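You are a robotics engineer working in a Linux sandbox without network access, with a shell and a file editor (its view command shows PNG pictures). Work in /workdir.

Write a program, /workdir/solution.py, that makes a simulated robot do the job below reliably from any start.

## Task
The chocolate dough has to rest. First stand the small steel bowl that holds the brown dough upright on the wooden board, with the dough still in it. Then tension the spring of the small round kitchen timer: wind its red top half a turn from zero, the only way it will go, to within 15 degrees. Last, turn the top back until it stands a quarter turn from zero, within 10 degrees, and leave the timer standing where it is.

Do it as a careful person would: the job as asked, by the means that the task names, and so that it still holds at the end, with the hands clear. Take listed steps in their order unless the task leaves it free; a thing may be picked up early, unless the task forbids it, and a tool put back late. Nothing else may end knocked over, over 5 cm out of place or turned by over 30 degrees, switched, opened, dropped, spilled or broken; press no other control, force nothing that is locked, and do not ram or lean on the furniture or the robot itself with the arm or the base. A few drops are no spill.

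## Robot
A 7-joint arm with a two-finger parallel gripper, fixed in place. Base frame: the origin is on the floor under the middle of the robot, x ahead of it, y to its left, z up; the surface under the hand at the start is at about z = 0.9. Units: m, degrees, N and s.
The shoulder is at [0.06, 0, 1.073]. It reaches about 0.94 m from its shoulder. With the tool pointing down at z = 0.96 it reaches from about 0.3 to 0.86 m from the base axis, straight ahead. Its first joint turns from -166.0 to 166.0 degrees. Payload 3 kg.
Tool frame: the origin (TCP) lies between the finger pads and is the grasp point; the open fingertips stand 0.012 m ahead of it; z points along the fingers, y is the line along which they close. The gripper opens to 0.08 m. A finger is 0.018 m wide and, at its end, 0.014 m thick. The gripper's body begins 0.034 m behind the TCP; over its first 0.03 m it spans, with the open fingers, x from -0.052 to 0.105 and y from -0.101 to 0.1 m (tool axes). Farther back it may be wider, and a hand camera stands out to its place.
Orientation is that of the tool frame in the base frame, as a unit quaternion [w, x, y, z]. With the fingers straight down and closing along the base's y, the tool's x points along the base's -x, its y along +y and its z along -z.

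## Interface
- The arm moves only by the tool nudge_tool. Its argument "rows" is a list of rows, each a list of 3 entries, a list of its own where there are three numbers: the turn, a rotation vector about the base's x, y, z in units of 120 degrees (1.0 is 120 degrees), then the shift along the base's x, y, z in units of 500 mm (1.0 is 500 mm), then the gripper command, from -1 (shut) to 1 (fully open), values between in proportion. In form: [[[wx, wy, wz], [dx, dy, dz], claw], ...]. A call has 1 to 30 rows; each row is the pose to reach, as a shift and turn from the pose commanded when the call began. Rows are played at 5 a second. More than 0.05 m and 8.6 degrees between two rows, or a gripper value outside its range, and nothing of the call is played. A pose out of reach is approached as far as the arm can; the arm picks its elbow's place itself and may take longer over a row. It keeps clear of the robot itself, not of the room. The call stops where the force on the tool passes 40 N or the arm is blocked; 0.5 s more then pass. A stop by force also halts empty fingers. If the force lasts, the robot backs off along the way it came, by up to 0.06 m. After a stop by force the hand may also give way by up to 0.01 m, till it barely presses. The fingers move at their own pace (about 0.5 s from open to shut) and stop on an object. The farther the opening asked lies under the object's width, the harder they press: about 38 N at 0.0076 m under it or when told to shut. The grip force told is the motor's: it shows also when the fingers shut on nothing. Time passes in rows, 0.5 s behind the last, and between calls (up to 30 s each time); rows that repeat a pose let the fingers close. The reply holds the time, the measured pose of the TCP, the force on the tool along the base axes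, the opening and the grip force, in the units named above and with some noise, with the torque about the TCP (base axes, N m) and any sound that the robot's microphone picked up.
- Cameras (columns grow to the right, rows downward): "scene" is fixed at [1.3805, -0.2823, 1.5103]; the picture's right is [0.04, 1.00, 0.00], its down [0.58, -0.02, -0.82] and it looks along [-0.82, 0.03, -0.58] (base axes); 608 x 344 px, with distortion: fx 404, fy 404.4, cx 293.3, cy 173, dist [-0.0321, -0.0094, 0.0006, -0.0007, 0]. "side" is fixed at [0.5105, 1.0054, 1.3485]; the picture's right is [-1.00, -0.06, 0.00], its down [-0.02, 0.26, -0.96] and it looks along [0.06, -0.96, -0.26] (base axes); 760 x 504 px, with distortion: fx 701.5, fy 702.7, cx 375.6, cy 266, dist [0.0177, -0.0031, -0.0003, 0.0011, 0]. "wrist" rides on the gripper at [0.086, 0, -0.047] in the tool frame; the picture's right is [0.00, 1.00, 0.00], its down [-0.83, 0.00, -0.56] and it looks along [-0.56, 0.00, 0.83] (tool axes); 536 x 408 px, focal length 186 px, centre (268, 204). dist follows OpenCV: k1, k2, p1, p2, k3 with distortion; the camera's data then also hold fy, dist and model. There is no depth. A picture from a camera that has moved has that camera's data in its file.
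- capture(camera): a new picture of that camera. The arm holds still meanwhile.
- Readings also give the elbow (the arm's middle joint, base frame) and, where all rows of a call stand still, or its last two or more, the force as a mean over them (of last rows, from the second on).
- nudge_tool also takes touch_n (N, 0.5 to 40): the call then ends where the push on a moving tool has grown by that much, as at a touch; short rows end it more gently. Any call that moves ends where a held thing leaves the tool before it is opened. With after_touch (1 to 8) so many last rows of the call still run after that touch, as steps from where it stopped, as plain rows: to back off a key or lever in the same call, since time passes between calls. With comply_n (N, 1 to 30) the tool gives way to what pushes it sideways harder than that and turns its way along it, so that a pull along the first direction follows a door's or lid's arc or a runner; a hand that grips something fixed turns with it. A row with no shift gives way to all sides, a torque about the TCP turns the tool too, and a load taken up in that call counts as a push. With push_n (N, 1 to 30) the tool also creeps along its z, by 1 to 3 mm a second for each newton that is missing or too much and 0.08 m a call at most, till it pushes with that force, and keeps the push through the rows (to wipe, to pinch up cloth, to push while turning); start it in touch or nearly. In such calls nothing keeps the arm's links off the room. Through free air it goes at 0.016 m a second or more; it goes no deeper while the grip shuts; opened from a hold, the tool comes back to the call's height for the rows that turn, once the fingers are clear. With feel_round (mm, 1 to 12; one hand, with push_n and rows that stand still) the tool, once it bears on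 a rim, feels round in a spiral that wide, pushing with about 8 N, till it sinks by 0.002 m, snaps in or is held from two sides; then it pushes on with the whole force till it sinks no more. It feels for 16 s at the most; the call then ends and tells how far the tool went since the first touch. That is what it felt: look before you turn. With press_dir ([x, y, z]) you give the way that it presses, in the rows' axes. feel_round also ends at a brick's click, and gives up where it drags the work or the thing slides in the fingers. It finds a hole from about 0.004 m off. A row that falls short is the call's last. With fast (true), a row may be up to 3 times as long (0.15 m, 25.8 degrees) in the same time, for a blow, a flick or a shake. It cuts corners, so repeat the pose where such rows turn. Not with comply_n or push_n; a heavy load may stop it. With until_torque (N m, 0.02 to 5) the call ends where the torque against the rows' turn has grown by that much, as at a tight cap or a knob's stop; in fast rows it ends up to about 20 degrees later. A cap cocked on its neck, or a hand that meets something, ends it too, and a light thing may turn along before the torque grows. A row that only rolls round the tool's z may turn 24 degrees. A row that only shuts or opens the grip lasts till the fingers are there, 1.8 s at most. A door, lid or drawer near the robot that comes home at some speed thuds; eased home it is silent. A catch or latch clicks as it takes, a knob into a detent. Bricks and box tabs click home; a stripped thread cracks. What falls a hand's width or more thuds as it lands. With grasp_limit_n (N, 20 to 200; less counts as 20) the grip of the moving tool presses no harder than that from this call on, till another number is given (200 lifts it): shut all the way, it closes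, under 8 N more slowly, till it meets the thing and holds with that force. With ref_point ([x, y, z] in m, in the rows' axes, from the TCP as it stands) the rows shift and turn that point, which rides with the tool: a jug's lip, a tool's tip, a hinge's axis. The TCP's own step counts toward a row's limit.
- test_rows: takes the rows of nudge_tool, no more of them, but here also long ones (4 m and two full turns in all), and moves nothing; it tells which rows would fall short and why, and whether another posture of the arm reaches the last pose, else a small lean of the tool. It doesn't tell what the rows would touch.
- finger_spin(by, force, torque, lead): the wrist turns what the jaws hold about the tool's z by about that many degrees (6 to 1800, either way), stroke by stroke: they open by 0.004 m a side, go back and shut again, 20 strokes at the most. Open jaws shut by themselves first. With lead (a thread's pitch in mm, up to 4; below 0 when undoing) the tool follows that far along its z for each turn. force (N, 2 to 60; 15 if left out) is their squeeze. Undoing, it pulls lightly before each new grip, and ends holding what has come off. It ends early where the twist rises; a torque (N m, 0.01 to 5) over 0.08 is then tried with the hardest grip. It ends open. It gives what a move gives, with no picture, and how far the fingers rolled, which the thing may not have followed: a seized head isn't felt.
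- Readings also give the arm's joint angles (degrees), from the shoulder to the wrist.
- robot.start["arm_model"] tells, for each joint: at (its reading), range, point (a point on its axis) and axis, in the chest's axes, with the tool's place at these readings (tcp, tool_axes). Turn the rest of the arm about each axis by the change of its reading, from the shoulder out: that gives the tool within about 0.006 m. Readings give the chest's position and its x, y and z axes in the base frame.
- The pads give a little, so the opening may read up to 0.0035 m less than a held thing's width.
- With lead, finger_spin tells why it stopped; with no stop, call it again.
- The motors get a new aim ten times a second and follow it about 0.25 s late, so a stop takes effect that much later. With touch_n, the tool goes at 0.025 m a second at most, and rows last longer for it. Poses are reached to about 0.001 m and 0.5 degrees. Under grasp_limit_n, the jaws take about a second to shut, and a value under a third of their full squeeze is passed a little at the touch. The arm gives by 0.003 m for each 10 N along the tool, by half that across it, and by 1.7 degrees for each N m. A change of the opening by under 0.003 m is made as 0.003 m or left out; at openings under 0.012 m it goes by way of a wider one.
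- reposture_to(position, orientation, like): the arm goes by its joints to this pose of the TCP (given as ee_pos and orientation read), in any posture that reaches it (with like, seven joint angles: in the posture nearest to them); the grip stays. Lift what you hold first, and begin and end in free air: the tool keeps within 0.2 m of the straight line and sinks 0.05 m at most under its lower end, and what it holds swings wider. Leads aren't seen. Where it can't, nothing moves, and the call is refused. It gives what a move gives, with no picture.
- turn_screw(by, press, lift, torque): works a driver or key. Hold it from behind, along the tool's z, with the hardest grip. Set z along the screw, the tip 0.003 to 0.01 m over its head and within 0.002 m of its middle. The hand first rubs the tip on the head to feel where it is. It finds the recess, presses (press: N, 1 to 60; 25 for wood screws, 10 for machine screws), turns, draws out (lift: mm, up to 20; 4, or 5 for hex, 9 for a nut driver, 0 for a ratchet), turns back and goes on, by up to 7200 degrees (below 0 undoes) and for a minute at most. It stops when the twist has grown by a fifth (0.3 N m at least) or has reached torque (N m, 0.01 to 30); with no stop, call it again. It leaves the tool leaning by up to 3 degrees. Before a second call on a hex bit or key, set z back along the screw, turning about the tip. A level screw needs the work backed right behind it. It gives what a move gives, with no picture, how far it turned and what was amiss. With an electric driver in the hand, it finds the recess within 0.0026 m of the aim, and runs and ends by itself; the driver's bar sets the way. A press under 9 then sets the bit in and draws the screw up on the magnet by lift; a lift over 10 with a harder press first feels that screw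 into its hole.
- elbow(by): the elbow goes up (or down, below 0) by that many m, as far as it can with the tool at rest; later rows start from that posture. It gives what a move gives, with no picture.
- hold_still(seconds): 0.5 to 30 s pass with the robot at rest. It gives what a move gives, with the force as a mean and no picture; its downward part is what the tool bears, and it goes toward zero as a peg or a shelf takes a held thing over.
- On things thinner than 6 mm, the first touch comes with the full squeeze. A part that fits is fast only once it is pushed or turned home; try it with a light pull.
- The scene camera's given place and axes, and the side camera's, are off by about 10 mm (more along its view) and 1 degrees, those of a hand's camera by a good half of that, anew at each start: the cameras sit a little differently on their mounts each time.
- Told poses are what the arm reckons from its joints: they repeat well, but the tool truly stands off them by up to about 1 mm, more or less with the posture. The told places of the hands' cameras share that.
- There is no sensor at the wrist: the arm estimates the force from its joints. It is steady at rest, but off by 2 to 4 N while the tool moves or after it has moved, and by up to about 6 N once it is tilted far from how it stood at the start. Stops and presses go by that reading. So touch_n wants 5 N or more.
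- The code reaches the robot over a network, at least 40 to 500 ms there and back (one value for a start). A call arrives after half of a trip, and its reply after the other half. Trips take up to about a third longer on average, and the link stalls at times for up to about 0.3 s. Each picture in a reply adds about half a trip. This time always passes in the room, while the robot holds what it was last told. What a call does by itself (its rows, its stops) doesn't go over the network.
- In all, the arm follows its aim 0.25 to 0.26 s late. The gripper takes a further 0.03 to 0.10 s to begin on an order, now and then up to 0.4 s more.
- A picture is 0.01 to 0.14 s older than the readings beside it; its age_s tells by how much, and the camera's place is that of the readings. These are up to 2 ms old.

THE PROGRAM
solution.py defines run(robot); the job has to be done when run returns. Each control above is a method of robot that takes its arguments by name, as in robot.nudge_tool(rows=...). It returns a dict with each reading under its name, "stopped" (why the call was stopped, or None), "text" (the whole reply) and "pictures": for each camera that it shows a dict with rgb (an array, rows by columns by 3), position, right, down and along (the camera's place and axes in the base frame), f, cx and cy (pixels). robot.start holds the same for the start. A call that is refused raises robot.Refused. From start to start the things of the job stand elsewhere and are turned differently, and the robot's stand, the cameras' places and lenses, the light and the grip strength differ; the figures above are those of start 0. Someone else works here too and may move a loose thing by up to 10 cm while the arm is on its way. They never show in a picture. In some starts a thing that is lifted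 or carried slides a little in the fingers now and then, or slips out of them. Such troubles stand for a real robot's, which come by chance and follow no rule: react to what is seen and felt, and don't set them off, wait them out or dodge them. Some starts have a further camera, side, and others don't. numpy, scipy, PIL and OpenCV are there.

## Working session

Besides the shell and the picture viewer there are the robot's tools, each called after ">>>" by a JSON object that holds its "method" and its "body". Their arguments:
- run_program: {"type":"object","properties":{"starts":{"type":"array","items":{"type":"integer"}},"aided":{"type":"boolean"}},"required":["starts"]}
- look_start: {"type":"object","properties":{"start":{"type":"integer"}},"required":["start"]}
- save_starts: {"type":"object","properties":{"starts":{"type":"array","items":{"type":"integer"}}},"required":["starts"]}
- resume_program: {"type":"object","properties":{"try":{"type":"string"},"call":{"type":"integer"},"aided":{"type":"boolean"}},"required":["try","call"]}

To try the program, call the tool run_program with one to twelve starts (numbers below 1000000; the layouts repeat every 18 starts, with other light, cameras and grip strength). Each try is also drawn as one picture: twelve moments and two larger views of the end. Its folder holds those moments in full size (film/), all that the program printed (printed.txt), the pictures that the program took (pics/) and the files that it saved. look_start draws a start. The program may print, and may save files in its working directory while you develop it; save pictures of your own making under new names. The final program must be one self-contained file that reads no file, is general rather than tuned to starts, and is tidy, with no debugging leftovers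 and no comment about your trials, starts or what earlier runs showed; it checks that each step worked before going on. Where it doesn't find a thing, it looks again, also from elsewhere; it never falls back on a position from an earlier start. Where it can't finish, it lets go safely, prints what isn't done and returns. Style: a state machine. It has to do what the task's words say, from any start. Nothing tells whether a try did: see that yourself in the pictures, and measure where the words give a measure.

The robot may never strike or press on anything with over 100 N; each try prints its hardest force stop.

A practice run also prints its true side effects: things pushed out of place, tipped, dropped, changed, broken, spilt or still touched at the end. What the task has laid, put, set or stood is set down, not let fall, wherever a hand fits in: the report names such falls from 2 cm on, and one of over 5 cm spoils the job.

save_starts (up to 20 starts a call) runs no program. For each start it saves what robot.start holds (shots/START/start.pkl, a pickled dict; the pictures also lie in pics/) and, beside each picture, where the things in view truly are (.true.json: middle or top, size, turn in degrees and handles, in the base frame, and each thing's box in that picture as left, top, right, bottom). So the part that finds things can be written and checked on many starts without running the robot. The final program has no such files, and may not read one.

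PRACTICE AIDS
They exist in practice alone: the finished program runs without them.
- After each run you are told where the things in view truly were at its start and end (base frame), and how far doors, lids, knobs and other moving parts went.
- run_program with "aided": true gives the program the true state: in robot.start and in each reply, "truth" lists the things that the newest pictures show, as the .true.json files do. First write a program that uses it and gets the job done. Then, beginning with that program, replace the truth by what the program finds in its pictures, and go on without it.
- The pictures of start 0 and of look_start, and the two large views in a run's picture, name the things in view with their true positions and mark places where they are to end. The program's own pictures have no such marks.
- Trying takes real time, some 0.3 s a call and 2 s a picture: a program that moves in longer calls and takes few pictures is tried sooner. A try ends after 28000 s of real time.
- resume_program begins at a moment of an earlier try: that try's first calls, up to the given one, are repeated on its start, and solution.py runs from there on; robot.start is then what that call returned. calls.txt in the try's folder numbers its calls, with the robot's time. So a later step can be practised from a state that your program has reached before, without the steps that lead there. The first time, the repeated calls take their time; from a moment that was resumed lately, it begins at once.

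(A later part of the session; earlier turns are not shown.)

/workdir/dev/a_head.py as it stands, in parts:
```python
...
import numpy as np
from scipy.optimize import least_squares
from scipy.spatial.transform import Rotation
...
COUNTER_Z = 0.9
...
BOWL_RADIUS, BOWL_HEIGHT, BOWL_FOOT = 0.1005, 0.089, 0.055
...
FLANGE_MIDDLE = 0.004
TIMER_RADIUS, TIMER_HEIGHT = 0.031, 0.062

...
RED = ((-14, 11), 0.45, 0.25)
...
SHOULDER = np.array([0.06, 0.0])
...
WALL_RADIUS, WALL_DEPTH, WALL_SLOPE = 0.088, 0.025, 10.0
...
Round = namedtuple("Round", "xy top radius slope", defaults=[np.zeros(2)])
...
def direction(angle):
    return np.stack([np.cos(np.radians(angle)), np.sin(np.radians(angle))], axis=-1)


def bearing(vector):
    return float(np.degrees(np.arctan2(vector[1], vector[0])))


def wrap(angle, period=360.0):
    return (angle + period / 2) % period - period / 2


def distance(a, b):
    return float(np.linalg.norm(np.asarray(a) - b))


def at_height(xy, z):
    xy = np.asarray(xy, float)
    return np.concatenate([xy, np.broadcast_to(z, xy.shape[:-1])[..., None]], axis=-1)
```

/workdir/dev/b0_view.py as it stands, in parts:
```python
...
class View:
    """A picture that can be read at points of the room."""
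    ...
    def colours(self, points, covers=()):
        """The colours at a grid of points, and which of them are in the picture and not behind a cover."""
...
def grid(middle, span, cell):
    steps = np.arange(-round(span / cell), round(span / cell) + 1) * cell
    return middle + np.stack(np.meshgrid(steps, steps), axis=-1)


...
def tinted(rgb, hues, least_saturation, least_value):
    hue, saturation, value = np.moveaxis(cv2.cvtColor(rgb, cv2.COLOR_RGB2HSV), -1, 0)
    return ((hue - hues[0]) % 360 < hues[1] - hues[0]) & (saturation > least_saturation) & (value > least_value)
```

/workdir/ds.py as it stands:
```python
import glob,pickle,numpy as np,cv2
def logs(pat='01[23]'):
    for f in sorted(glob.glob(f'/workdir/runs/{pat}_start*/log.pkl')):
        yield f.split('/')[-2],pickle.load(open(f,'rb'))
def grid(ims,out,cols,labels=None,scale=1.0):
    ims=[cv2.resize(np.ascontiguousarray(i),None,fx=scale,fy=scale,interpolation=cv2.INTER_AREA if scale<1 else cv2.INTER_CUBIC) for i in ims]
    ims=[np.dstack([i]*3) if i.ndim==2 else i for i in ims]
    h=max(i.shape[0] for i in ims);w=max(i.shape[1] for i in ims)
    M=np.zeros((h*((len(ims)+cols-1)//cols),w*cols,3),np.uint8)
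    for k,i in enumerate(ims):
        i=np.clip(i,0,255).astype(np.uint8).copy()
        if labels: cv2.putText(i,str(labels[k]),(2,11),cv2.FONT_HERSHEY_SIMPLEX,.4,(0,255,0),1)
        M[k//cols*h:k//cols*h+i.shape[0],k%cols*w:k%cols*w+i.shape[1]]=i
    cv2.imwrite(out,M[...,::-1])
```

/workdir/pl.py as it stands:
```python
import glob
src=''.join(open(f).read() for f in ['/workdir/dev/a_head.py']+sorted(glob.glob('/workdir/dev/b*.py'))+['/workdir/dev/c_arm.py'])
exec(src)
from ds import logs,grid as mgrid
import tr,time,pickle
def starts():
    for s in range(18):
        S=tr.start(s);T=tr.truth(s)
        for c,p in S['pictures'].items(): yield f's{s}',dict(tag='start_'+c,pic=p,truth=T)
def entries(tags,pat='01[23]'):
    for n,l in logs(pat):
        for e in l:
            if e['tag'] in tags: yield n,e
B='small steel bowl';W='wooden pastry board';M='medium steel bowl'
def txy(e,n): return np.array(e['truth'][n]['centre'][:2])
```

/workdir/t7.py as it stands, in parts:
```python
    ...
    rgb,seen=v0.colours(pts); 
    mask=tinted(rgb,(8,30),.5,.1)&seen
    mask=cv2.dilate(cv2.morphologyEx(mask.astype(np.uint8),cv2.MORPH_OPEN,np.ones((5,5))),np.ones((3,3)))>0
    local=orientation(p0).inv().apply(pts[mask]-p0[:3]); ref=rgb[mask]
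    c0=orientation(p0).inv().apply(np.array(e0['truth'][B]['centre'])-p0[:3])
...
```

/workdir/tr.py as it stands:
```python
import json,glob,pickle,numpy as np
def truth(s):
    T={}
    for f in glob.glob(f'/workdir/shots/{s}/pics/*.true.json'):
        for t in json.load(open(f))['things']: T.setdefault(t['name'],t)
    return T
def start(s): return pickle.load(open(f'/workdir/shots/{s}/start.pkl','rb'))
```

```bash
cd /workdir && sed -i "s/mask=tinted(rgb,(8,30),.5,.1)&seen/mask=tinted(rgb,(8,30),.42,.1)\&seen/; s/    local=orientation/    if not mask.any(): print('empty',n); continue\n    local=orientation/" t7.py && python3 t7.py
```

```text
empty 013_start45
lifted
[[   4    0    2    1    1    2    1    0    1    1    1    2    2    1    4]
 [  -2    0   -3    0   -3   -4   -3   -1   -3   -1   -1    0   -3   -2   -4]
 [  12    1    4    1    2    4    2    1    3    1    1   21    3    1    3]
 [   2   -1   -2   -1    1   -2   -1    3   -1    3    1   -4    2   -1    1]
 [   2    1    0    1    3    1    1    4    1    4    2    4    4    1    2]
 [  61   15   28   17   23   25   19   24   21   25   39   63   34   18   34]
 [  68   66   69   68   69   69   69   71   68   68   71   71   70   70   75]
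 [1524 1656 1405 1463 1572 1366 1324 1121 1491 1369 1011 1783 1299 1292  884]
 [  76   29   35   32   39   36   34   42   36   42   36  100   48   28   43]
 [  20   36   37   39   40   41   42   43   44   47   48   49   50   51   53]]
carried
[[   7   -3   -6  -12    1    0   -9   -7    0    1    2   -7    3    2  -42]
 [  -4    5   -3    1   -2    8   -4   -4   -2   -2    0   29   -2   -3   21]
 [  12   10   10    9    2   -1   10    8    3    4    0   12    2    1   19]
 [   2  -10   -8   -9    1    3   -9   -4   -1    0    2    5    3   -1  -15]
 [   2    2    1    1    3    3    1    4    1    4    2    6    4    2    3]
 [  61   50   59   60   48   58   58   57   52   54   60   68   53   43   56]
 [  67   60   64   67   66   67   67   68   65   65   69   74   67   65   66]
 [1524 1656 1405 1463 1572 1366 1324 1121 1491 1369 1011 1783 1299 1292  884]
 [  76   36   38   32   39   40   34   42   36   42   36  106   50   28   38]
 [  20   36   37   39   40   41   42   43   44   47   48   49   50   51   53]]
down
[[   2   -1    0  -12    2    2   -9  -10    1    1    2  -30   -1    1    0]
 [  -4    2   -3    1   -2    1   -3   -2   -3   -2    0    3   -4   -1   -4]
 [   4    8    3    8    1   -1    9    8    2    3    0   20    4    0    4]
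 [  -2   -8   -3   -8    0    2   -9   -7   -1   -2    0  -17   -3    0   -3]
 [   1    0    1    1    1    3    1    2    1    2    1    3    1    2    2]
 [  44   50   58   60   43   54   58   60   50   50   59   60   51   43   54]
 [  68   61   63   67   66   67   67   68   65   64   69   63   66   65   66]
 [1524 1656 1405 1463 1572 1366 1324 1121 1491 1369 1011 1783 1299 1292  884]
 [  37   31   29   32   38   30   33   41   33   39   36   32   44   28   32]
 [  20   36   37   39   40   41   42   43   44   47   48   49   50   51   53]]
```

```bash
cd /workdir && cat > t6.py <<'EOF'
from pl import *
import collections
np.set_printoptions(suppress=True,linewidth=200)
R=collections.defaultdict(list); mounts=pickle.load(open('/tmp/mounts.pkl','rb'))
for n,l in logs():
    E={e['tag']:e for e in l}; m=mounts[n]; out=[]
    for t in ('shut','lifted','carried','down'):
        e=E[t]; view=View(e['pic'],m); T=e['truth']; pose=e['pose']; z=T[B]['centre'][2]+.0445
        sag=np.degrees((e['reply']['opening']-E['shut']['reply']['opening'])/.0165)
        ahead = direction(pose[3] - 270.0)
        depth, reach, tilt = (axis.reshape(-1, 1) for axis in np.meshgrid(
            np.arange(-0.004, 0.033, 0.001), WALL_RADIUS + np.arange(-0.004, 0.0061, 0.002), np.radians(pose[4]-10-sag+np.arange(-2, 3))))
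        middles = at_height(pose[:2] + ahead * (reach - depth * tilt), (pose[2] + depth + reach * tilt)[:, 0])
        around = direction(pose[3] + np.arange(0.0, 360.0, 5.0)) * (BOWL_RADIUS - FLANGE_MIDDLE)
        points = middles[:, None] + at_height(around + 0 * tilt[..., None], tilt * (around @ ahead) - 0.002)
        across = np.cross(points - view.position, np.roll(points, 1, axis=1) - np.roll(points, -1, axis=1))
        across /= np.linalg.norm(across, axis=-1, keepdims=True)
        steps=(-.0055,-0.002, 0.0, 0.002,.0055)
        sh, seen = zip(*(view.colours(points + step * across) for step in steps))
        S=np.sqrt(np.array(sh)[...,2]); ok=np.array(seen).all(0)
        L,Rr=S[0],S[-1]
        r=(np.clip(S[1:4].mean(0)-(L+Rr)/2-np.abs(L-Rr)*.25,-.05,.1)*ok).mean(1)
        for pen in (0,.2,.4,.6):
            b=np.argmax(r-pen*np.abs(depth[:,0]-.023)); R[pen].append((middles[b,2]-z)*1000)
            if pen==.4: out.append((round(R[pen][-1]),round(depth[b,0]*1000),round(r[b]*1000),round(pose[4]-10-sag),round(T[B]['tilt'])))
    print(n,out)
for k,r in R.items():
    r=np.array(r); print(k,np.sort(r)[[0,1,2,3,32,-3,-2,-1]].round(0))
EOF
python3 t6.py
```

```text
012_start20 [(2, 24, 27, 0, 1), (5, 25, 32, 1, 2), (3, 23, 42, 0, 2), (6, 25, 31, 2, 1)]
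012_start36 [(-1, 19, 33, -1, 1), (-1, 19, 29, 0, 1), (-2, 6, 46, -3, 2), (-2, 7, 45, -1, 0)]
012_start37 [(2, 23, 25, -1, 1), (1, 23, 25, 0, 0), (0, 23, 32, -1, 1), (1, 21, 28, 0, 1)]
012_start39 [(1, 23, 26, -1, 1), (3, 23, 24, 0, 1), (2, 22, 33, 0, 1), (2, 22, 36, 0, 1)]
012_start40 [(1, 23, 28, -1, 1), (1, 22, 31, 3, 3), (0, 22, 33, 2, 3), (2, 22, 38, 1, 1)]
012_start41 [(4, 24, 27, 0, 1), (5, 26, 25, 0, 1), (1, 22, 29, -1, 3), (1, 22, 31, 2, 3)]
012_start42 [(0, 20, 27, 0, 1), (2, 23, 26, 1, 1), (1, 21, 37, 1, 1), (3, 21, 38, 0, 1)]
012_start43 [(1, 23, 22, -1, 1), (4, 23, 24, 3, 4), (2, 22, 28, 3, 4), (1, 22, 34, 1, 2)]
012_start44 [(3, 27, 29, 0, 1), (3, 24, 28, 1, 1), (3, 26, 35, 1, 1), (3, 24, 31, 1, 1)]
013_start45 [(-1, 23, 14, -1, 1), (1, 24, 17, 3, 4), (0, 24, 22, 3, 4), (0, 22, 22, 0, 1)]
013_start47 [(-1, 24, 21, -1, 1), (1, 26, 23, 4, 4), (0, 24, 26, 4, 4), (1, 26, 28, 2, 2)]
013_start48 [(2, 28, 30, 0, 1), (4, 28, 31, 0, 2), (3, 27, 35, 1, 2), (3, 26, 32, -1, 1)]
013_start49 [(-19, 6, 26, -1, 1), (-12, 21, 34, -8, 4), (-12, 21, 25, -10, 6), (-5, 20, 27, 2, 3)]
013_start50 [(3, 28, 22, -1, 1), (4, 28, 20, 3, 4), (2, 27, 23, 3, 4), (2, 27, 30, 1, 1)]
013_start51 [(2, 29, 26, 0, 1), (6, 30, 23, 0, 1), (3, 31, 23, 0, 2), (3, 31, 26, 0, 2)]
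013_start53 [(2, 27, 19, 0, 1), (3, 28, 23, 2, 2), (-16, 6, 18, 4, 3), (2, 26, 18, 3, 2)]
0 [-19. -18. -16. -16.   2.   5.   6.   6.]
0.2 [-19. -18. -16. -12.   2.   5.   6.   6.]
0.4 [-19. -16. -12. -12.   2.   5.   6.   6.]
0.6 [-19. -12. -12.  -5.   2.   6.   6.  10.]
```

```bash
cd /workdir && cat > t8.py <<'EOF'
from pl import *
mounts=pickle.load(open('/tmp/mounts.pkl','rb')); ims=[];lab=[]; raw=[]
for n,l in logs():
    if n[-2:] not in ('36','48','50'): continue
    m=mounts[n]
    for tag in ('low0','low180','low-90'):
        es=[e for e in l if e['tag']==tag]; row=[]
        for e in es:
            v=View(e['pic'],m); c=txy(e,'dial'); h=bearing(v.position[:2]-c)
            ang=h+np.arange(-60,60,.5); z=np.arange(.952,.918,-.0004)
            pts=at_height(c+0*z[:,None,None]+.031*direction(ang)[None],z[:,None]+0*ang)
            col,s=v.colours(pts); row.append(np.pad(col*255,((0,2),(0,4),(0,0))))
        ims.append(np.hstack(row)); lab.append(f"{n[-2:]} {tag} {e['truth']['dial']['now']} {e['truth']['kitchen timer']['yaw']}")
    raw+= [[e for e in l if e['tag']==t][k]['pic']['rgb'][100:330,130:400] for t,k in (('low0',1),('stroke',0))]
mgrid(ims,'/tmp/m.png',1,lab,1.2); mgrid(raw,'/tmp/m2.png',6,None,1)
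EOF
python3 t8.py
```

```text
(no output)
```

View /tmp/m.png

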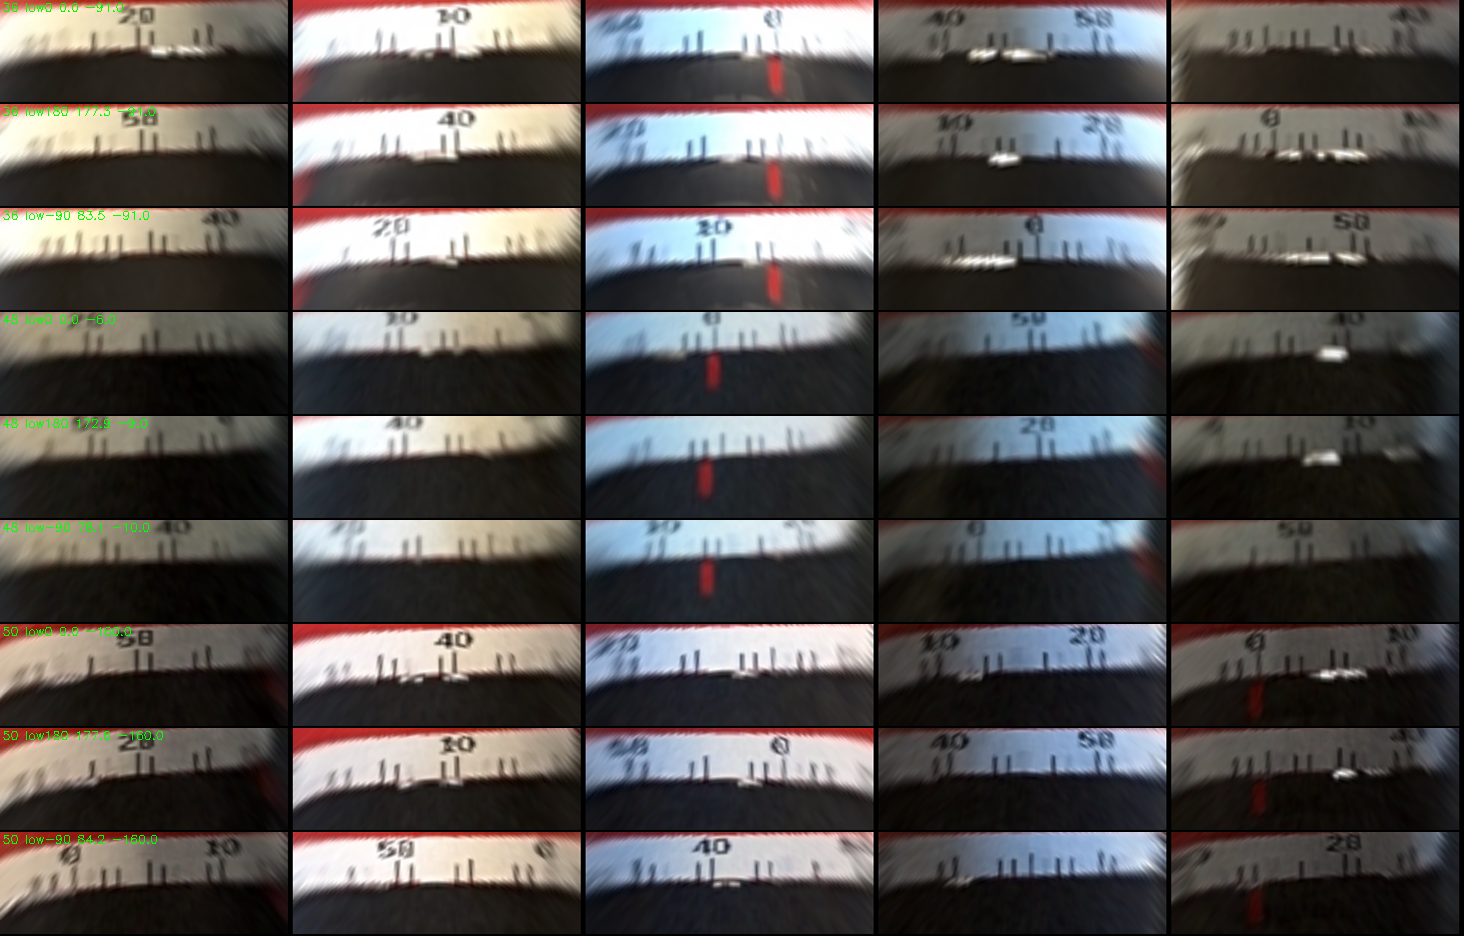

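View /tmp/m2.png

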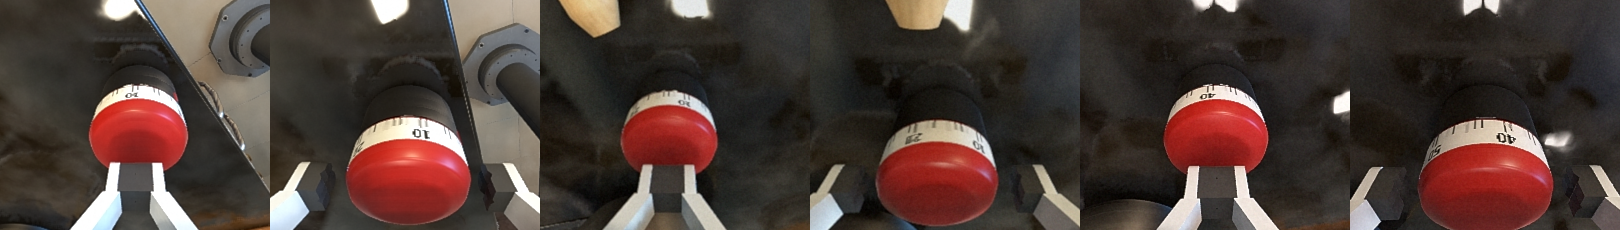

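```bash
cd /workdir && cat > dev/b3_timer.py <<'EOF'


# ---------------------------------------------------------------- the timer

def red_tops(view, near, span, top, cell):
    """The middles of the red patches that are wholly in the picture and as wide as the timer."""
    places = grid(near, span + 0.08, cell)
    rgb, seen = view.colours(at_height(places, top - RED_HEIGHT))
    count, labels, sizes, _ = cv2.connectedComponentsWithStats(np.uint8(tinted(rgb, *RED) & seen))
    for label in range(1, count):
        if sizes[label, cv2.CC_STAT_AREA] * cell ** 2 < TIMER_RADIUS ** 2:
            continue
        patch = labels == label
        away = bearing(places[patch].mean(axis=0) - view.position[:2])
        axes = direction(np.array([away, away + 90.0]))
        low, high = np.percentile(places[patch] @ axes.T, (0.2, 99.8), axis=0)
        length, width = (high - low) / (2 * TIMER_RADIUS)
        middle = np.array([low[0] + TIMER_RADIUS, (low[1] + high[1]) / 2]) @ axes
        whole = seen[cv2.dilate(np.uint8(patch), np.ones((3, 3))) > 0].all()
        if whole and 0.8 < width < 1.25 and 0.7 < length < 2.5 and distance(middle, near) < span:
            yield middle


def find_timer(view, near, span, top=COUNTER_Z + TIMER_HEIGHT):
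    """The timer within span of a place, or None."""
    for span, cell in ((span, 0.003), (0.015, 0.0004)):
        near = min(red_tops(view, near, span, top, cell), key=lambda xy: distance(xy, near), default=None)
        if near is None:
            return None
    return Round(near, top, TIMER_RADIUS)


def unroll_dial(views, timer):
    """The marks on the dial's white band and the red on the base under it, for each half degree of heading."""
    heights = timer.top - np.arange(0.006, 0.046, 0.0005)
    fan = np.arange(-88, 89)
    marks, red, weights = np.zeros((20, 720)), np.zeros(720), np.full(720, 0.05)
    for view in views:
        seen = find_timer(view, timer.xy, 0.012, timer.top)
        if seen is None:
            continue
        columns = round(2 * bearing(view.position[:2] - seen.xy)) + fan
        wall = seen.xy + TIMER_RADIUS * direction(columns / 2)
        rgb, _ = view.colours(np.array([at_height(wall, z) for z in heights]))
        band = np.argmax(np.convolve(rgb[:45, 40:-40, 1].mean(axis=1), np.ones(26), "valid"))
        white = rgb[band + 3:band + 23, :, 1]
        ink = 1 - white / (cv2.morphologyEx(white, cv2.MORPH_CLOSE, np.ones((1, 31))) + 0.01)
        base = rgb[band + 30:band + 42]
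        weight = np.cos(np.radians(fan * 0.9))
        marks[:, columns % 720] += weight * (ink - ink.mean(axis=1, keepdims=True))
        red[columns % 720] += weight * np.mean(base[..., 0] - base[..., 1:].max(axis=-1), axis=0)
        weights[columns % 720] += weight
    return marks / weights, red / weights


def pointer_heading(red):
    """The heading of the narrow red pointer on the timer's base, or None."""
    smooth = gaussian_filter1d(red, 3, mode="wrap")
    peak = smooth - np.maximum(np.roll(smooth, 14), np.roll(smooth, -14))
    return np.argmax(peak) / 2, peak.max(), np.sort(np.roll(peak,-np.argmax(peak))[20:-20])[-1]


def dial_turn(zero, marks):
    fit = np.fft.irfft(np.fft.rfft(zero) * np.conj(np.fft.rfft(marks))).sum(axis=0)
    fit /= np.linalg.norm(zero) * np.linalg.norm(marks) + 1e-9
    best = np.argmax(fit)
    return best / 2, fit[best], np.roll(fit, -best)[24:-24].max()
EOF
sed -i 's/^TIMER_RADIUS, TIMER_HEIGHT = 0.031, 0.062/TIMER_RADIUS, TIMER_HEIGHT, RED_HEIGHT = 0.031, 0.062, 0.015/; s/^from scipy.optimize import least_squares/from scipy.ndimage import gaussian_filter1d\nfrom scipy.optimize import least_squares/' dev/a_head.py
cat > t9.py <<'EOF'
from pl import *
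import itertools,collections
np.set_printoptions(suppress=True,linewidth=200)
mounts=pickle.load(open('/tmp/mounts.pkl','rb'))
R=collections.defaultdict(list)
for n,e in itertools.chain(starts(),entries(('start_scene','start_side','start_wrist','over_board','over_bowl','placed2','timer1','timer2','low0','above','stroke','stroked'))):
    v=View(e['pic'],mounts[n]) if n in mounts and 'start' not in e['tag'] else View(e['pic']); T=e['truth']
    if 'dial' not in T: continue
    t=find_timer(v,SHOULDER,.85)
    R[e['tag']].append((distance(t.xy,txy(e,'dial')) if t else -1,n[-3:]))
for k,r in R.items():
    d=np.array([x[0] for x in r]); print(k,len(d),'none',[x[1] for x in r if x[0]<0][:12],'err',(np.percentile(d[d>=0],[50,90,100])*1000).round(1))
ims=[]
for n,l in logs():
    m=mounts[n]; out=[]
    for tag in ('low0','low180','low-90'):
        es=[e for e in l if e['tag']==tag]; T=es[2]['truth']
        mk,red=unroll_dial([View(e['pic'],m) for e in es],Round(txy(es[0],'dial'),.962,.031)); ph=pointer_heading(red)
        if tag=='low0': z0=mk; p0=ph; y0=T['kitchen timer']['yaw']; ims.append(np.clip(128-mk*300,0,255)); out.append(np.round(ph[1:],3)); continue
        d,s,s2=dial_turn(z0,mk); base=wrap(ph[0]-p0[0])
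        out.append((round(d+base-T['dial']['now'],1),round(base-wrap(T['kitchen timer']['yaw']-y0),1),round(s,2),round(s2,2)))
    print(n,*[np.array(o) for o in out])
mgrid(ims,'/tmp/m.png',1,None,2)
EOF
python3 t9.py
```

```text
start_scene 34 none ['s13'] err [20.4 34.1 64.4]
start_wrist 34 none ['s0', 's6', 's9', 's10', 's12', 't20', 't47', 't49'] err [ 6.7 14.  48.4]
start_side 34 none ['s0', 's4', 't40', 't49', 't51'] err [10.9 29.4 57.3]
over_board 16 none ['t42', 't43', 't44', 't45', 't47'] err [ 6.6 10.4 10.5]Traceback (most recent call last):
  File "/workdir/t9.py", line 12, in <module>
    d=np.array([x[0] for x in r]); print(k,len(d),'none',[x[1] for x in r if x[0]<0][:12],'err',(np.percentile(d[d>=0],[50,90,100])*1000).round(1))
                                                                                                 ~~~~~~~~~~~~~^^^^^^^^^^^^^^^^^^^^^
    return _quantile_unchecked(
        a, q, axis, out, overwrite_input, method, keepdims, weights)
    return _ureduce(a,
                    func=_quantile_ureduce_func,
    ...<5 lines>...
                    overwrite_input=overwrite_input,
                    method=method)
    r = func(a, **kwargs)
    result = _quantile(arr,
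                       quantiles=q,
    ...<2 lines>...
                       out=out,
                       weights=wgt)
    previous = arr[previous_indexes]
               ~~~^^^^^^^^^^^^^^^^^^
IndexError: index 0 is out of bounds for axis 0 with size 0
```

View /tmp/m.png

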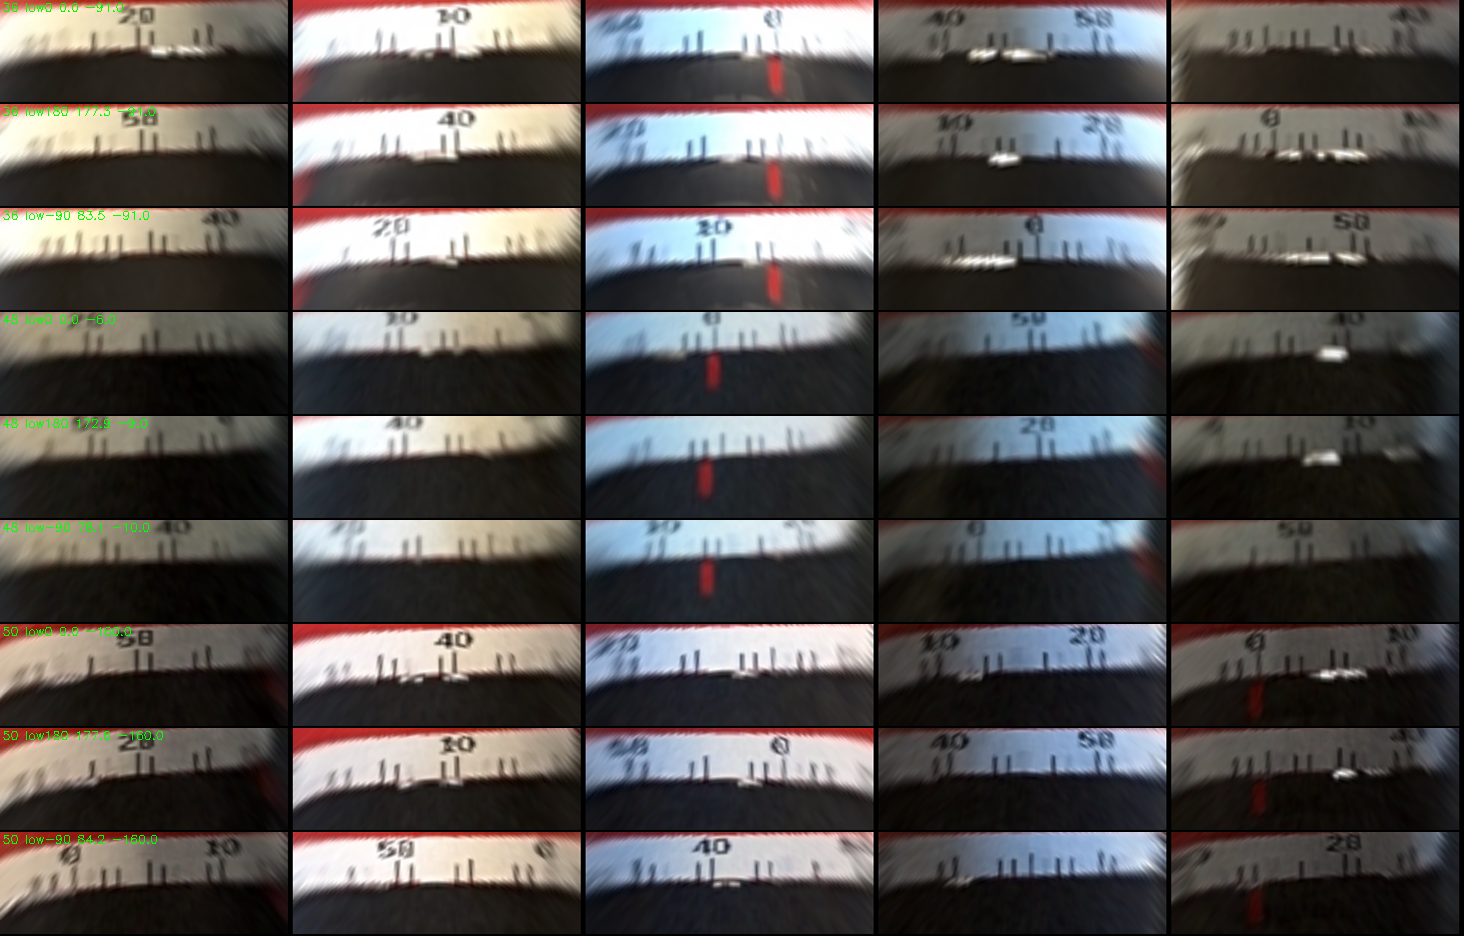

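```bash
cd /workdir && sed -i "s/'over_bowl',//; s/(np.percentile(d\[d>=0\],\[50,90,100\])\*1000).round(1))/(np.percentile(d[d>=0],[50,90,100])*1000).round(1) if (d>=0).any() else '')/" t9.py && python3 t9.py 2>&1 | tail -32
```

```text
start_scene 34 none ['s13'] err [20.4 34.1 64.4]
start_wrist 34 none ['s0', 's6', 's9', 's10', 's12', 't20', 't47', 't49'] err [ 6.7 14.  48.4]
start_side 34 none ['s0', 's4', 't40', 't49', 't51'] err [10.9 29.4 57.3]
over_board 16 none ['t42', 't43', 't44', 't45', 't47'] err [ 6.6 10.4 10.5]
placed2 16 none ['t20', 't36', 't37', 't39', 't40', 't41', 't42', 't43', 't44', 't45', 't47', 't48'] err 
timer1 16 none [] err [2.3 6.4 9.1]
timer2 16 none [] err [3.4 6.  8.5]
low0 80 none [] err [5.3 6.7 8.6]
above 32 none [] err [4.5 7.3 8.9]
stroke 54 none ['t37', 't37', 't37', 't37', 't37'] err [ 7.3  8.9 10.8]
stroked 54 none ['t37', 't37', 't37', 't37', 't37'] err [ 7.3  8.6 10.4]
012_start20 [0.023 0.019] [181.4    1.5    0.62   0.49] [-154.8  -155.5     0.56    0.46]
012_start36 [0.089 0.018] [180.6    1.     0.67   0.44] [1.9  0.5  0.59 0.46]
012_start37 [0.036 0.02 ] [309.   129.5    0.55   0.45] [130.3  129.5    0.72   0.37]
012_start39 [0.022 0.014] [159.4  -20.5    0.59   0.54] [-14.   -15.5    0.56   0.34]
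012_start40 [0.043 0.03 ] [181.4    1.     0.61   0.4 ] [-131.9  -132.      0.59    0.39]
012_start41 [0.026 0.013] [182.9    3.5    0.61   0.37] [53.1  51.    0.46  0.4 ]
012_start42 [0.077 0.012] [180.8    1.     0.6    0.39] [-124.2  -125.5     0.68    0.43]
012_start43 [0.02  0.017] [  14.5  -166.      0.63    0.49] [117.9  117.5    0.49   0.4 ]
012_start44 [0.068 0.025] [180.2    0.5    0.62   0.46] [1.8  1.   0.57 0.39]
013_start45 [0.081 0.024] [179.1   -1.     0.65   0.46] [1.3  0.   0.44 0.42]
013_start47 [0.048 0.027] [179.4   -0.5    0.56   0.45] [ 0.9  -0.5   0.57  0.43]
013_start48 [0.078 0.018] [179.9    0.     0.67   0.55] [1.3  0.5  0.65 0.48]
013_start49 [0.029 0.013] [178.2   -1.     0.5    0.49] [-0.2  -0.5   0.67  0.42]
013_start50 [0.019 0.007] [  51.4  -128.5     0.63    0.35] [-69.2  -71.     0.58   0.35]
013_start51 [0.049 0.028] [180.6    0.5    0.55   0.46] [1.7  1.   0.66 0.39]
013_start53 [0.072 0.04 ] [179.4    0.     0.69   0.44] [0.9  0.5  0.63 0.43]
```

```bash
cd /workdir && cat > t10.py <<'EOF'
from pl import *
mounts=pickle.load(open('/tmp/mounts.pkl','rb')); ims=[];lab=[]
for n,l in logs():
    m=mounts[n]; out=[]
    for tag in ('timer1','low0','stroke'):
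        o=[]
        for e in [e for e in l if e['tag']==tag]:
            v=View(e['pic'],m); c=txy(e,'dial'); t=find_timer(v,c,.02)
            if t is None: continue
            u=direction(bearing(c-v.position[:2])); o.append([(t.xy-c)@u*1000,(t.xy-c)@(-u[1],u[0])*1000])
        out+=list(np.mean(o,0)) if o else [np.nan]*2
    print(n,np.round(out,1))
    if n[-2:] in ('20','43','50'):
      for tag in ('low0','low180'):
        row=[]
        for e in [e for e in l if e['tag']==tag]:
            v=View(e['pic'],m); c=find_timer(v,txy(e,'dial'),.02).xy; h=bearing(v.position[:2]-c)
            ang=h+np.arange(-44,44,.5); z=np.arange(.956,.916,-.0005)
            col,s=v.colours(at_height(c+0*z[:,None,None]+.031*direction(ang)[None],z[:,None]+0*ang)); row.append(np.pad(col*255,((0,2),(0,4),(0,0))))
        ims.append(np.hstack(row)); lab.append(n[-2:]+tag)
mgrid(ims,'/tmp/m.png',1,lab,1.5)
EOF
python3 t10.py
```

```text
012_start20 [ 2.4 -0.3  5.7  0.7  7.8  0.9]
012_start36 [ 1.7 -1.5  3.2  0.3  4.9  0.4]
012_start37 [ 1.7 -0.8  4.4 -0.1  nan  nan]
012_start39 [4.6 0.4 5.2 2.2 6.7 2.4]
012_start40 [2.3 0.2 3.1 0.2 4.4 1.3]
012_start41 [ 1.6 -1.4  6.6  0.9 10.   1.8]
012_start42 [-1.3 -4.9  0.3 -3.4  2.  -2.6]
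012_start43 [-0.3 -6.7  0.1 -7.6  2.2 -8.2]
012_start44 [ 3.6 -0.9  5.3  0.5  7.7 -0.3]
013_start45 [ 2.  -0.2  5.1  1.6  8.8  2.1]
013_start47 [ 5.7 -1.7  6.2 -0.5  7.2 -1.4]
013_start48 [2.7 0.6 5.6 1.  7.5 1.5]
013_start49 [-8.2  3.9 -5.7  2.3 -3.9  2.4]
013_start50 [ 1.8 -0.9  3.9  1.1  5.9  0.5]
013_start51 [-0.1  0.1  4.8  0.5  7.5  1.1]
013_start53 [1.6 0.3 4.7 0.2 7.6 0.3]
```

View /tmp/m.png

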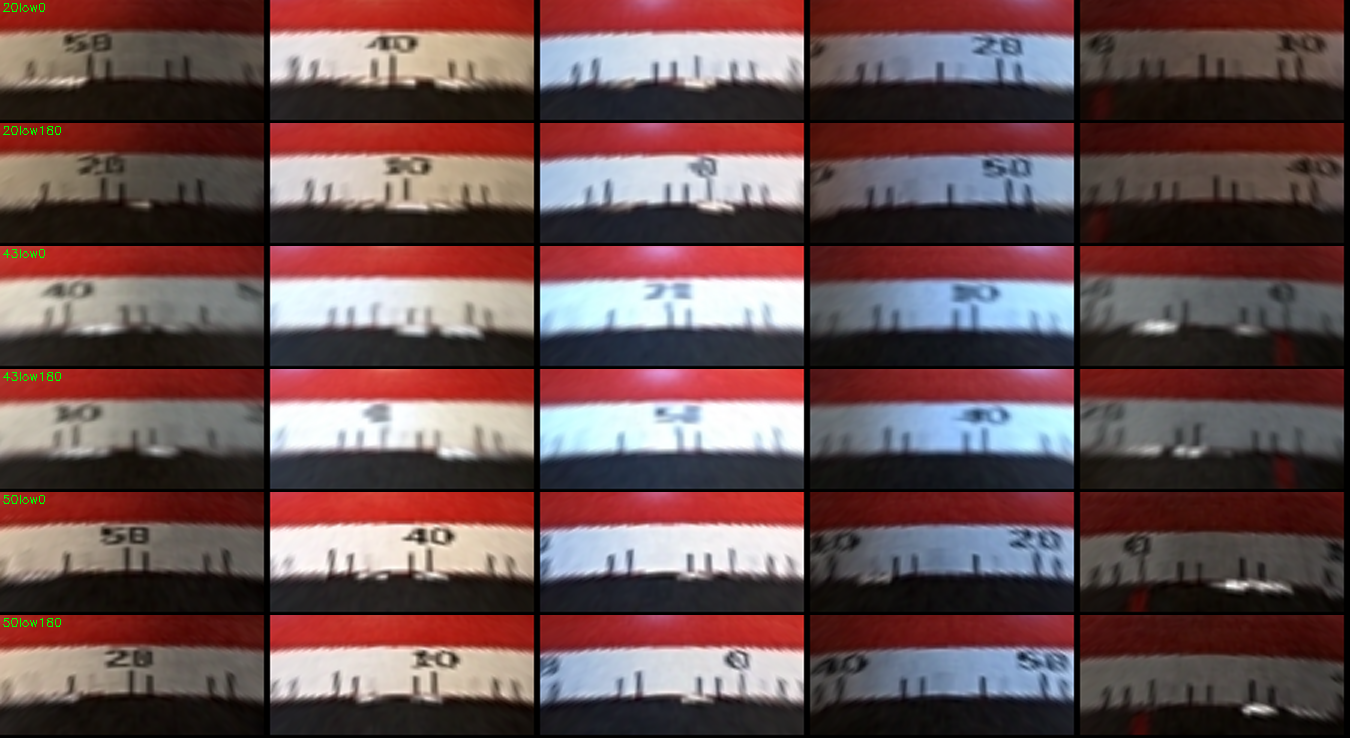

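```bash
cd /workdir && sed -i 's/RED_HEIGHT = 0.031, 0.062, 0.015/RED_HEIGHT = 0.031, 0.062, 0.0095/' dev/a_head.py && python3 - <<'EOF'
s=open('/workdir/dev/b3_timer.py').read()
a=s.index('def unroll_dial'); b=s.index('def pointer_heading')
s=s[:a]+'''def unroll_dial(views, timer):
    """The marks on the dial's white band and the red on the base under it, for each half degree of heading."""
    heights = timer.top - RED_HEIGHT - np.arange(2, 56) * 0.0005
    band, base = slice(0, 28), slice(40, 52)
    fan = np.arange(-88, 89)
    weight = np.cos(np.radians(fan * 0.9))
    marks, red, weights = np.zeros((band.stop, 720)), np.zeros(720), np.full(720, 0.05)
    for view in views:
        centred = find_timer(view, timer.xy, 0.012, timer.top)
        if centred is None:
            continue
        columns = (round(2 * bearing(view.position[:2] - centred.xy)) + fan) % 720
        wall = centred.xy + TIMER_RADIUS * direction(columns / 2)
        rgb, _ = view.colours(np.array([at_height(wall, z) for z in heights]))
        white = cv2.GaussianBlur(rgb[band, :, 1], (0, 0), 1.0)
        ink = 1 - white / (cv2.morphologyEx(white, cv2.MORPH_CLOSE, np.ones((1, 35))) + 0.01)
        marks[:, columns] += weight * ink
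        red[columns] += weight * np.mean((rgb[base, :, 0] - rgb[base, :, 1:].max(axis=-1)) / (rgb[base, :, 0] + 0.1), axis=0)
        weights[columns] += weight
    marks /= weights
    return marks - gaussian_filter1d(marks, 24, mode="wrap"), red / weights


'''+s[b:]
open('/workdir/dev/b3_timer.py','w').write(s)
EOF
python3 t9.py 2>&1 | tail -22
```

```text
timer1 16 none [] err [ 1.4  6.2 10.2]
timer2 16 none [] err [2.2 5.5 9.6]
low0 80 none [] err [2.  8.4 9.5]
above 32 none [] err [2.1 7.8 9.6]
stroke 54 none [] err [2.2 4.8 9.6]
stroked 54 none [] err [ 2.1  5.1 10.3]
012_start20 [0.259 0.015] [180.9    0.5    0.71   0.62] [0.2  0.5  0.68 0.63]
012_start36 [0.446 0.012] [180.1    0.5    0.78   0.54] [180.4    0.     0.51   0.49]
012_start37 [0.452 0.032] [180.     0.     0.67   0.61] [-0.2   0.    0.68  0.62]
012_start39 [0.272 0.055] [180.9    1.     0.67   0.53] [ 0.5  -0.5   0.57  0.34]
012_start40 [0.41  0.012] [180.9    1.     0.65   0.59] [-1.9  -1.    0.47  0.45]
012_start41 [0.293 0.005] [178.9   -1.     0.71   0.44] [-0.9  -2.    0.46  0.37]
012_start42 [0.434 0.027] [179.3   -0.5    0.72   0.37] [0.8  0.5  0.56 0.45]
012_start43 [0.368 0.02 ] [180.    -0.5    0.71   0.51] [269.4   -1.     0.38   0.35]
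012_start44 [0.489 0.039] [180.2    0.5    0.76   0.39] [0.8  0.5  0.49 0.45]
013_start45 [0.5   0.027] [180.1   -0.5    0.76   0.51] [ 0.3  -0.5   0.55  0.46]
013_start47 [0.464 0.018] [180.9    1.     0.68   0.54] [1.9  1.   0.46 0.4 ]
013_start48 [0.636 0.049] [178.9   -1.     0.75   0.63] [0.3  0.   0.68 0.56]
013_start49 [0.471 0.03 ] [180.2    0.5    0.63   0.61] [-0.2   0.    0.64  0.55]
013_start50 [0.353 0.049] [180.9    1.     0.71   0.39] [1.3  0.5  0.59 0.42]
013_start51 [0.387 0.023] [179.6   -0.5    0.73   0.65] [0.2  0.   0.73 0.56]
013_start53 [0.423 0.026] [179.4    0.     0.75   0.58] [0.4  0.5  0.69 0.63]
```

View /tmp/m.png

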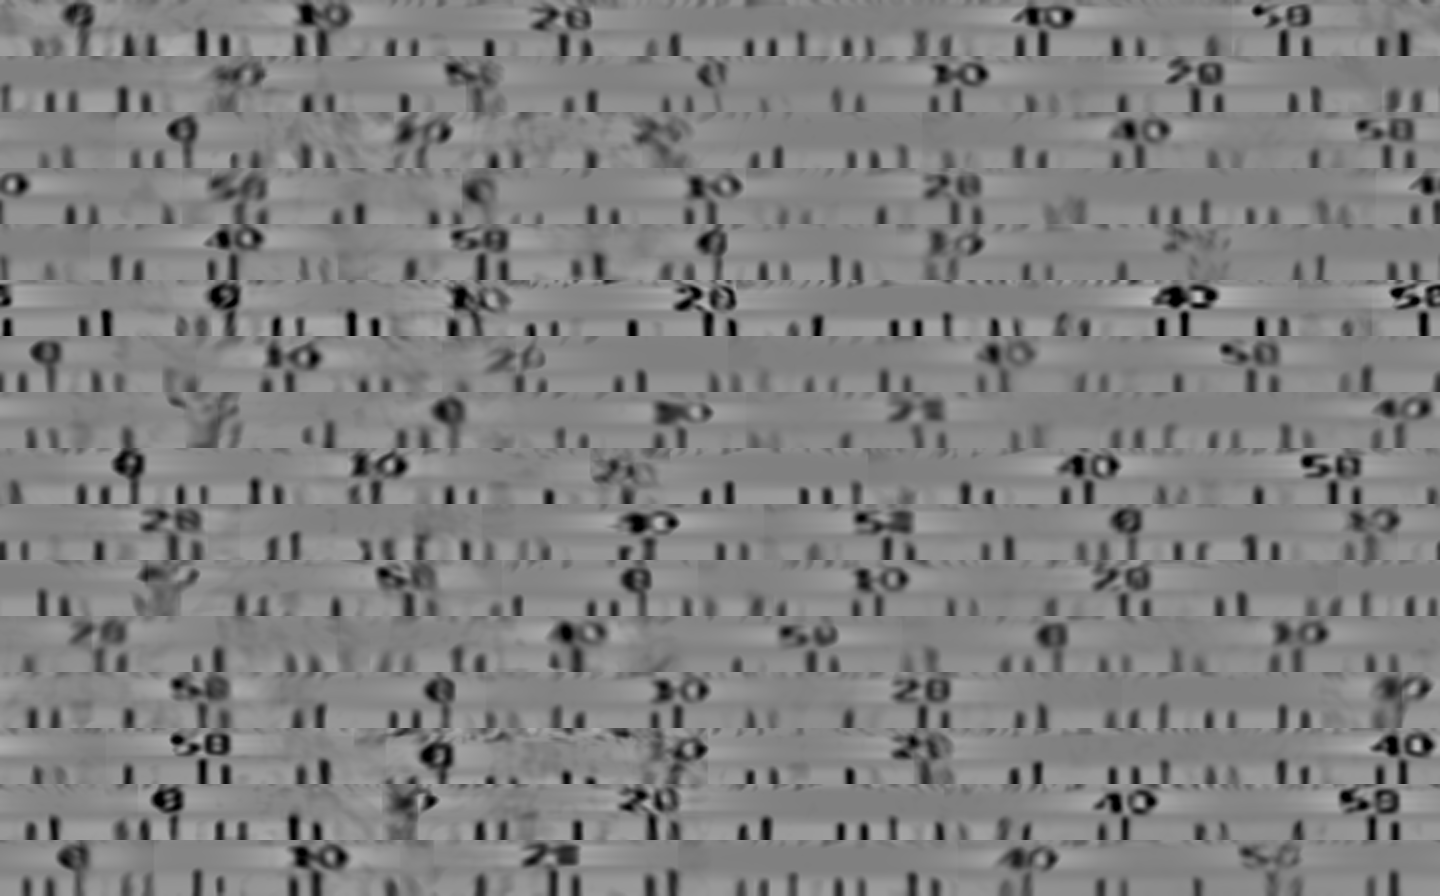

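```bash
cd /workdir && cat > t11.py <<'EOF'
from pl import *
import collections
np.set_printoptions(suppress=True,linewidth=200)
mounts=pickle.load(open('/tmp/mounts.pkl','rb')); D=[]
for n,l in logs():
    m=mounts[n]; o=[]
    for tag in ('low0','low180','low-90'):
        es=[e for e in l if e['tag']==tag]; T=es[2]['truth']
        mk,red=unroll_dial([View(e['pic'],m) for e in es],Round(txy(es[0],'dial'),.962,.031))
        o.append((mk,pointer_heading(red)[0],T['dial']['now']))
    D.append((n,o))
for rows in ((1,13),(2,11),(0,15)):
  for sg in (2,4,6):
    for sat in (.02,.04,1):
        def prof(mk):
            p=gaussian_filter1d(mk[rows[0]:rows[1]].mean(0),sg,mode='wrap'); p=np.tanh(np.maximum(p-np.median(p),0)/sat); return (p-p.mean())[None]
        E=[];Mg=[];S=[]
        for n,o in D:
            for k in (1,2):
                d,s,s2=dial_turn(prof(o[0][0]),prof(o[k][0])); err=wrap(d+o[k][1]-o[0][1]-o[k][2]); E.append(err); Mg.append((s-s2)*(1 if abs(err)<10 else -1)); S.append(s)
        E=np.array(E); g=abs(E)<10
        print(rows,sg,sat,'bad',(~g).sum(),'err',E[g].min().round(1),E[g].max().round(1),'margin',np.sort(Mg)[:4].round(2),'score',np.sort(S)[:2].round(2))
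EOF
python3 t11.py
```

```text
(1, 13) 2 0.02 bad 3 err -1.6 1.9 margin [-0.13 -0.05 -0.02  0.04] score [0.46 0.67]
(1, 13) 2 0.04 bad 2 err -1.6 1.9 margin [-0.11 -0.04  0.04  0.04] score [0.53 0.75]
(1, 13) 2 1 bad 2 err -1.9 1.4 margin [-0.12 -0.01  0.01  0.04] score [0.63 0.65]
(1, 13) 4 0.02 bad 3 err -1.6 1.9 margin [-0.11 -0.06 -0.06  0.06] score [0.53 0.73]
(1, 13) 4 0.04 bad 2 err -1.6 1.4 margin [-0.09 -0.03  0.02  0.05] score [0.6 0.8]
(1, 13) 4 1 bad 2 err -1.6 1.3 margin [-0.05 -0.    0.02  0.06] score [0.69 0.71]
(1, 13) 6 0.02 bad 3 err -2.1 1.4 margin [-0.09 -0.07 -0.04  0.05] score [0.6  0.77]
(1, 13) 6 0.04 bad 2 err -1.6 1.4 margin [-0.07 -0.02  0.02  0.05] score [0.65 0.83]
(1, 13) 6 1 bad 2 err -1.6 1.4 margin [-0.04 -0.03  0.01  0.06] score [0.73 0.74]
(2, 11) 2 0.02 bad 3 err -1.6 1.9 margin [-0.13 -0.08 -0.01  0.07] score [0.43 0.67]
(2, 11) 2 0.04 bad 2 err -1.6 1.8 margin [-0.11 -0.08  0.05  0.06] score [0.5  0.76]
(2, 11) 2 1 bad 2 err -1.9 1.3 margin [-0.15 -0.01  0.02  0.03] score [0.61 0.64]
(2, 11) 4 0.02 bad 3 err -1.6 1.8 margin [-0.1  -0.09 -0.04  0.07] score [0.49 0.72]
(2, 11) 4 0.04 bad 2 err -1.6 1.4 margin [-0.08 -0.06  0.04  0.06] score [0.57 0.79]
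(2, 11) 4 1 bad 2 err -1.6 1.3 margin [-0.1  -0.01  0.04  0.05] score [0.68 0.71]
(2, 11) 6 0.02 bad 3 err -2.1 1.4 margin [-0.1  -0.09 -0.06  0.05] score [0.55 0.77]
(2, 11) 6 0.04 bad 2 err -1.6 1.4 margin [-0.06 -0.06  0.04  0.06] score [0.62 0.82]
(2, 11) 6 1 bad 2 err -1.6 1.3 margin [-0.09 -0.04  0.03  0.04] score [0.73 0.74]
(0, 15) 2 0.02 bad 4 err -1.6 1.9 margin [-0.14 -0.04 -0.03 -0.01] score [0.47 0.67]
(0, 15) 2 0.04 bad 2 err -1.6 1.9 margin [-0.12 -0.03  0.01  0.01] score [0.54 0.74]
(0, 15) 2 1 bad 2 err -1.9 1.4 margin [-0.06 -0.02  0.04  0.06] score [0.62 0.67]
(0, 15) 4 0.02 bad 3 err -1.6 1.9 margin [-0.12 -0.06 -0.05  0.05] score [0.56 0.73]
(0, 15) 4 0.04 bad 2 err -1.6 1.4 margin [-0.1  -0.02  0.02  0.03] score [0.62 0.79]
(0, 15) 4 1 bad 0 err -1.6 1.4 margin [0.   0.01 0.02 0.04] score [0.68 0.71]
(0, 15) 6 0.02 bad 3 err -2.1 1.4 margin [-0.11 -0.07 -0.02  0.04] score [0.62 0.77]
(0, 15) 6 0.04 bad 2 err -1.6 1.4 margin [-0.08 -0.    0.01  0.04] score [0.67 0.81]
(0, 15) 6 1 bad 2 err -1.6 1.4 margin [-0.   -0.    0.02  0.04] score [0.73 0.75]
```

```bash
cd /workdir && cat >> t11.py <<'EOF'
print()
def corr(a,b): return np.fft.irfft(np.fft.rfft(a)*np.conj(np.fft.rfft(b)))/np.linalg.norm(a)/np.linalg.norm(b)
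for sg in (1,2,3,4):
  for w in (.5,1):
    E=[];M1=[];M2=[];S=[]
    for n,o in D:
        for k in (1,2):
            f=lambda mk,r,s:(lambda p:p-p.mean())(gaussian_filter1d(mk[r].mean(0),s,mode='wrap'))
            c=corr(f(o[0][0],slice(0,15),4),f(o[k][0],slice(0,15),4))+w*corr(f(o[0][0],slice(17,28),sg),f(o[k][0],slice(17,28),sg))
            err=wrap(np.arange(720)/2+o[k][1]-o[0][1]-o[k][2]); t=c[abs(err)<8].max(); E.append(err[c==t][0]); S.append(t/(1+w))
            M1.append(t-c[(abs(err)>=8)&(abs(err)<170)].max()); M2.append(t-c[abs(err)>=170].max())
    print(sg,w,np.round([min(E),max(E)],1),np.sort(M1)[:3].round(2),np.sort(M2)[:3].round(2),np.sort(S)[:2].round(2))
EOF
python3 t11.py | tail -8
```

```text
1 0.5 [-1.9  1.4] [0.12 0.24 0.25] [-0.3  -0.28 -0.19] [0.55 0.59]
1 1 [-1.9  1.9] [0.18 0.3  0.34] [-0.54 -0.52 -0.5 ] [0.5  0.54]
2 0.5 [-1.6  1.4] [0.19 0.3  0.32] [-0.24 -0.22 -0.11] [0.58 0.64]
2 1 [-1.4  1.9] [0.26 0.39 0.44] [-0.43 -0.39 -0.35] [0.54 0.61]
3 0.5 [-1.1  1.4] [0.28 0.39 0.39] [-0.18 -0.15 -0.12] [0.63 0.69]
3 1 [-1.1  1.4] [0.39 0.52 0.55] [-0.31 -0.26 -0.23] [0.61 0.68]
4 0.5 [-1.1  0.9] [0.33 0.4  0.43] [-0.15 -0.12 -0.11] [0.66 0.72]
4 1 [-1.1  1.4] [0.42 0.56 0.62] [-0.24 -0.24 -0.17] [0.66 0.73]
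```

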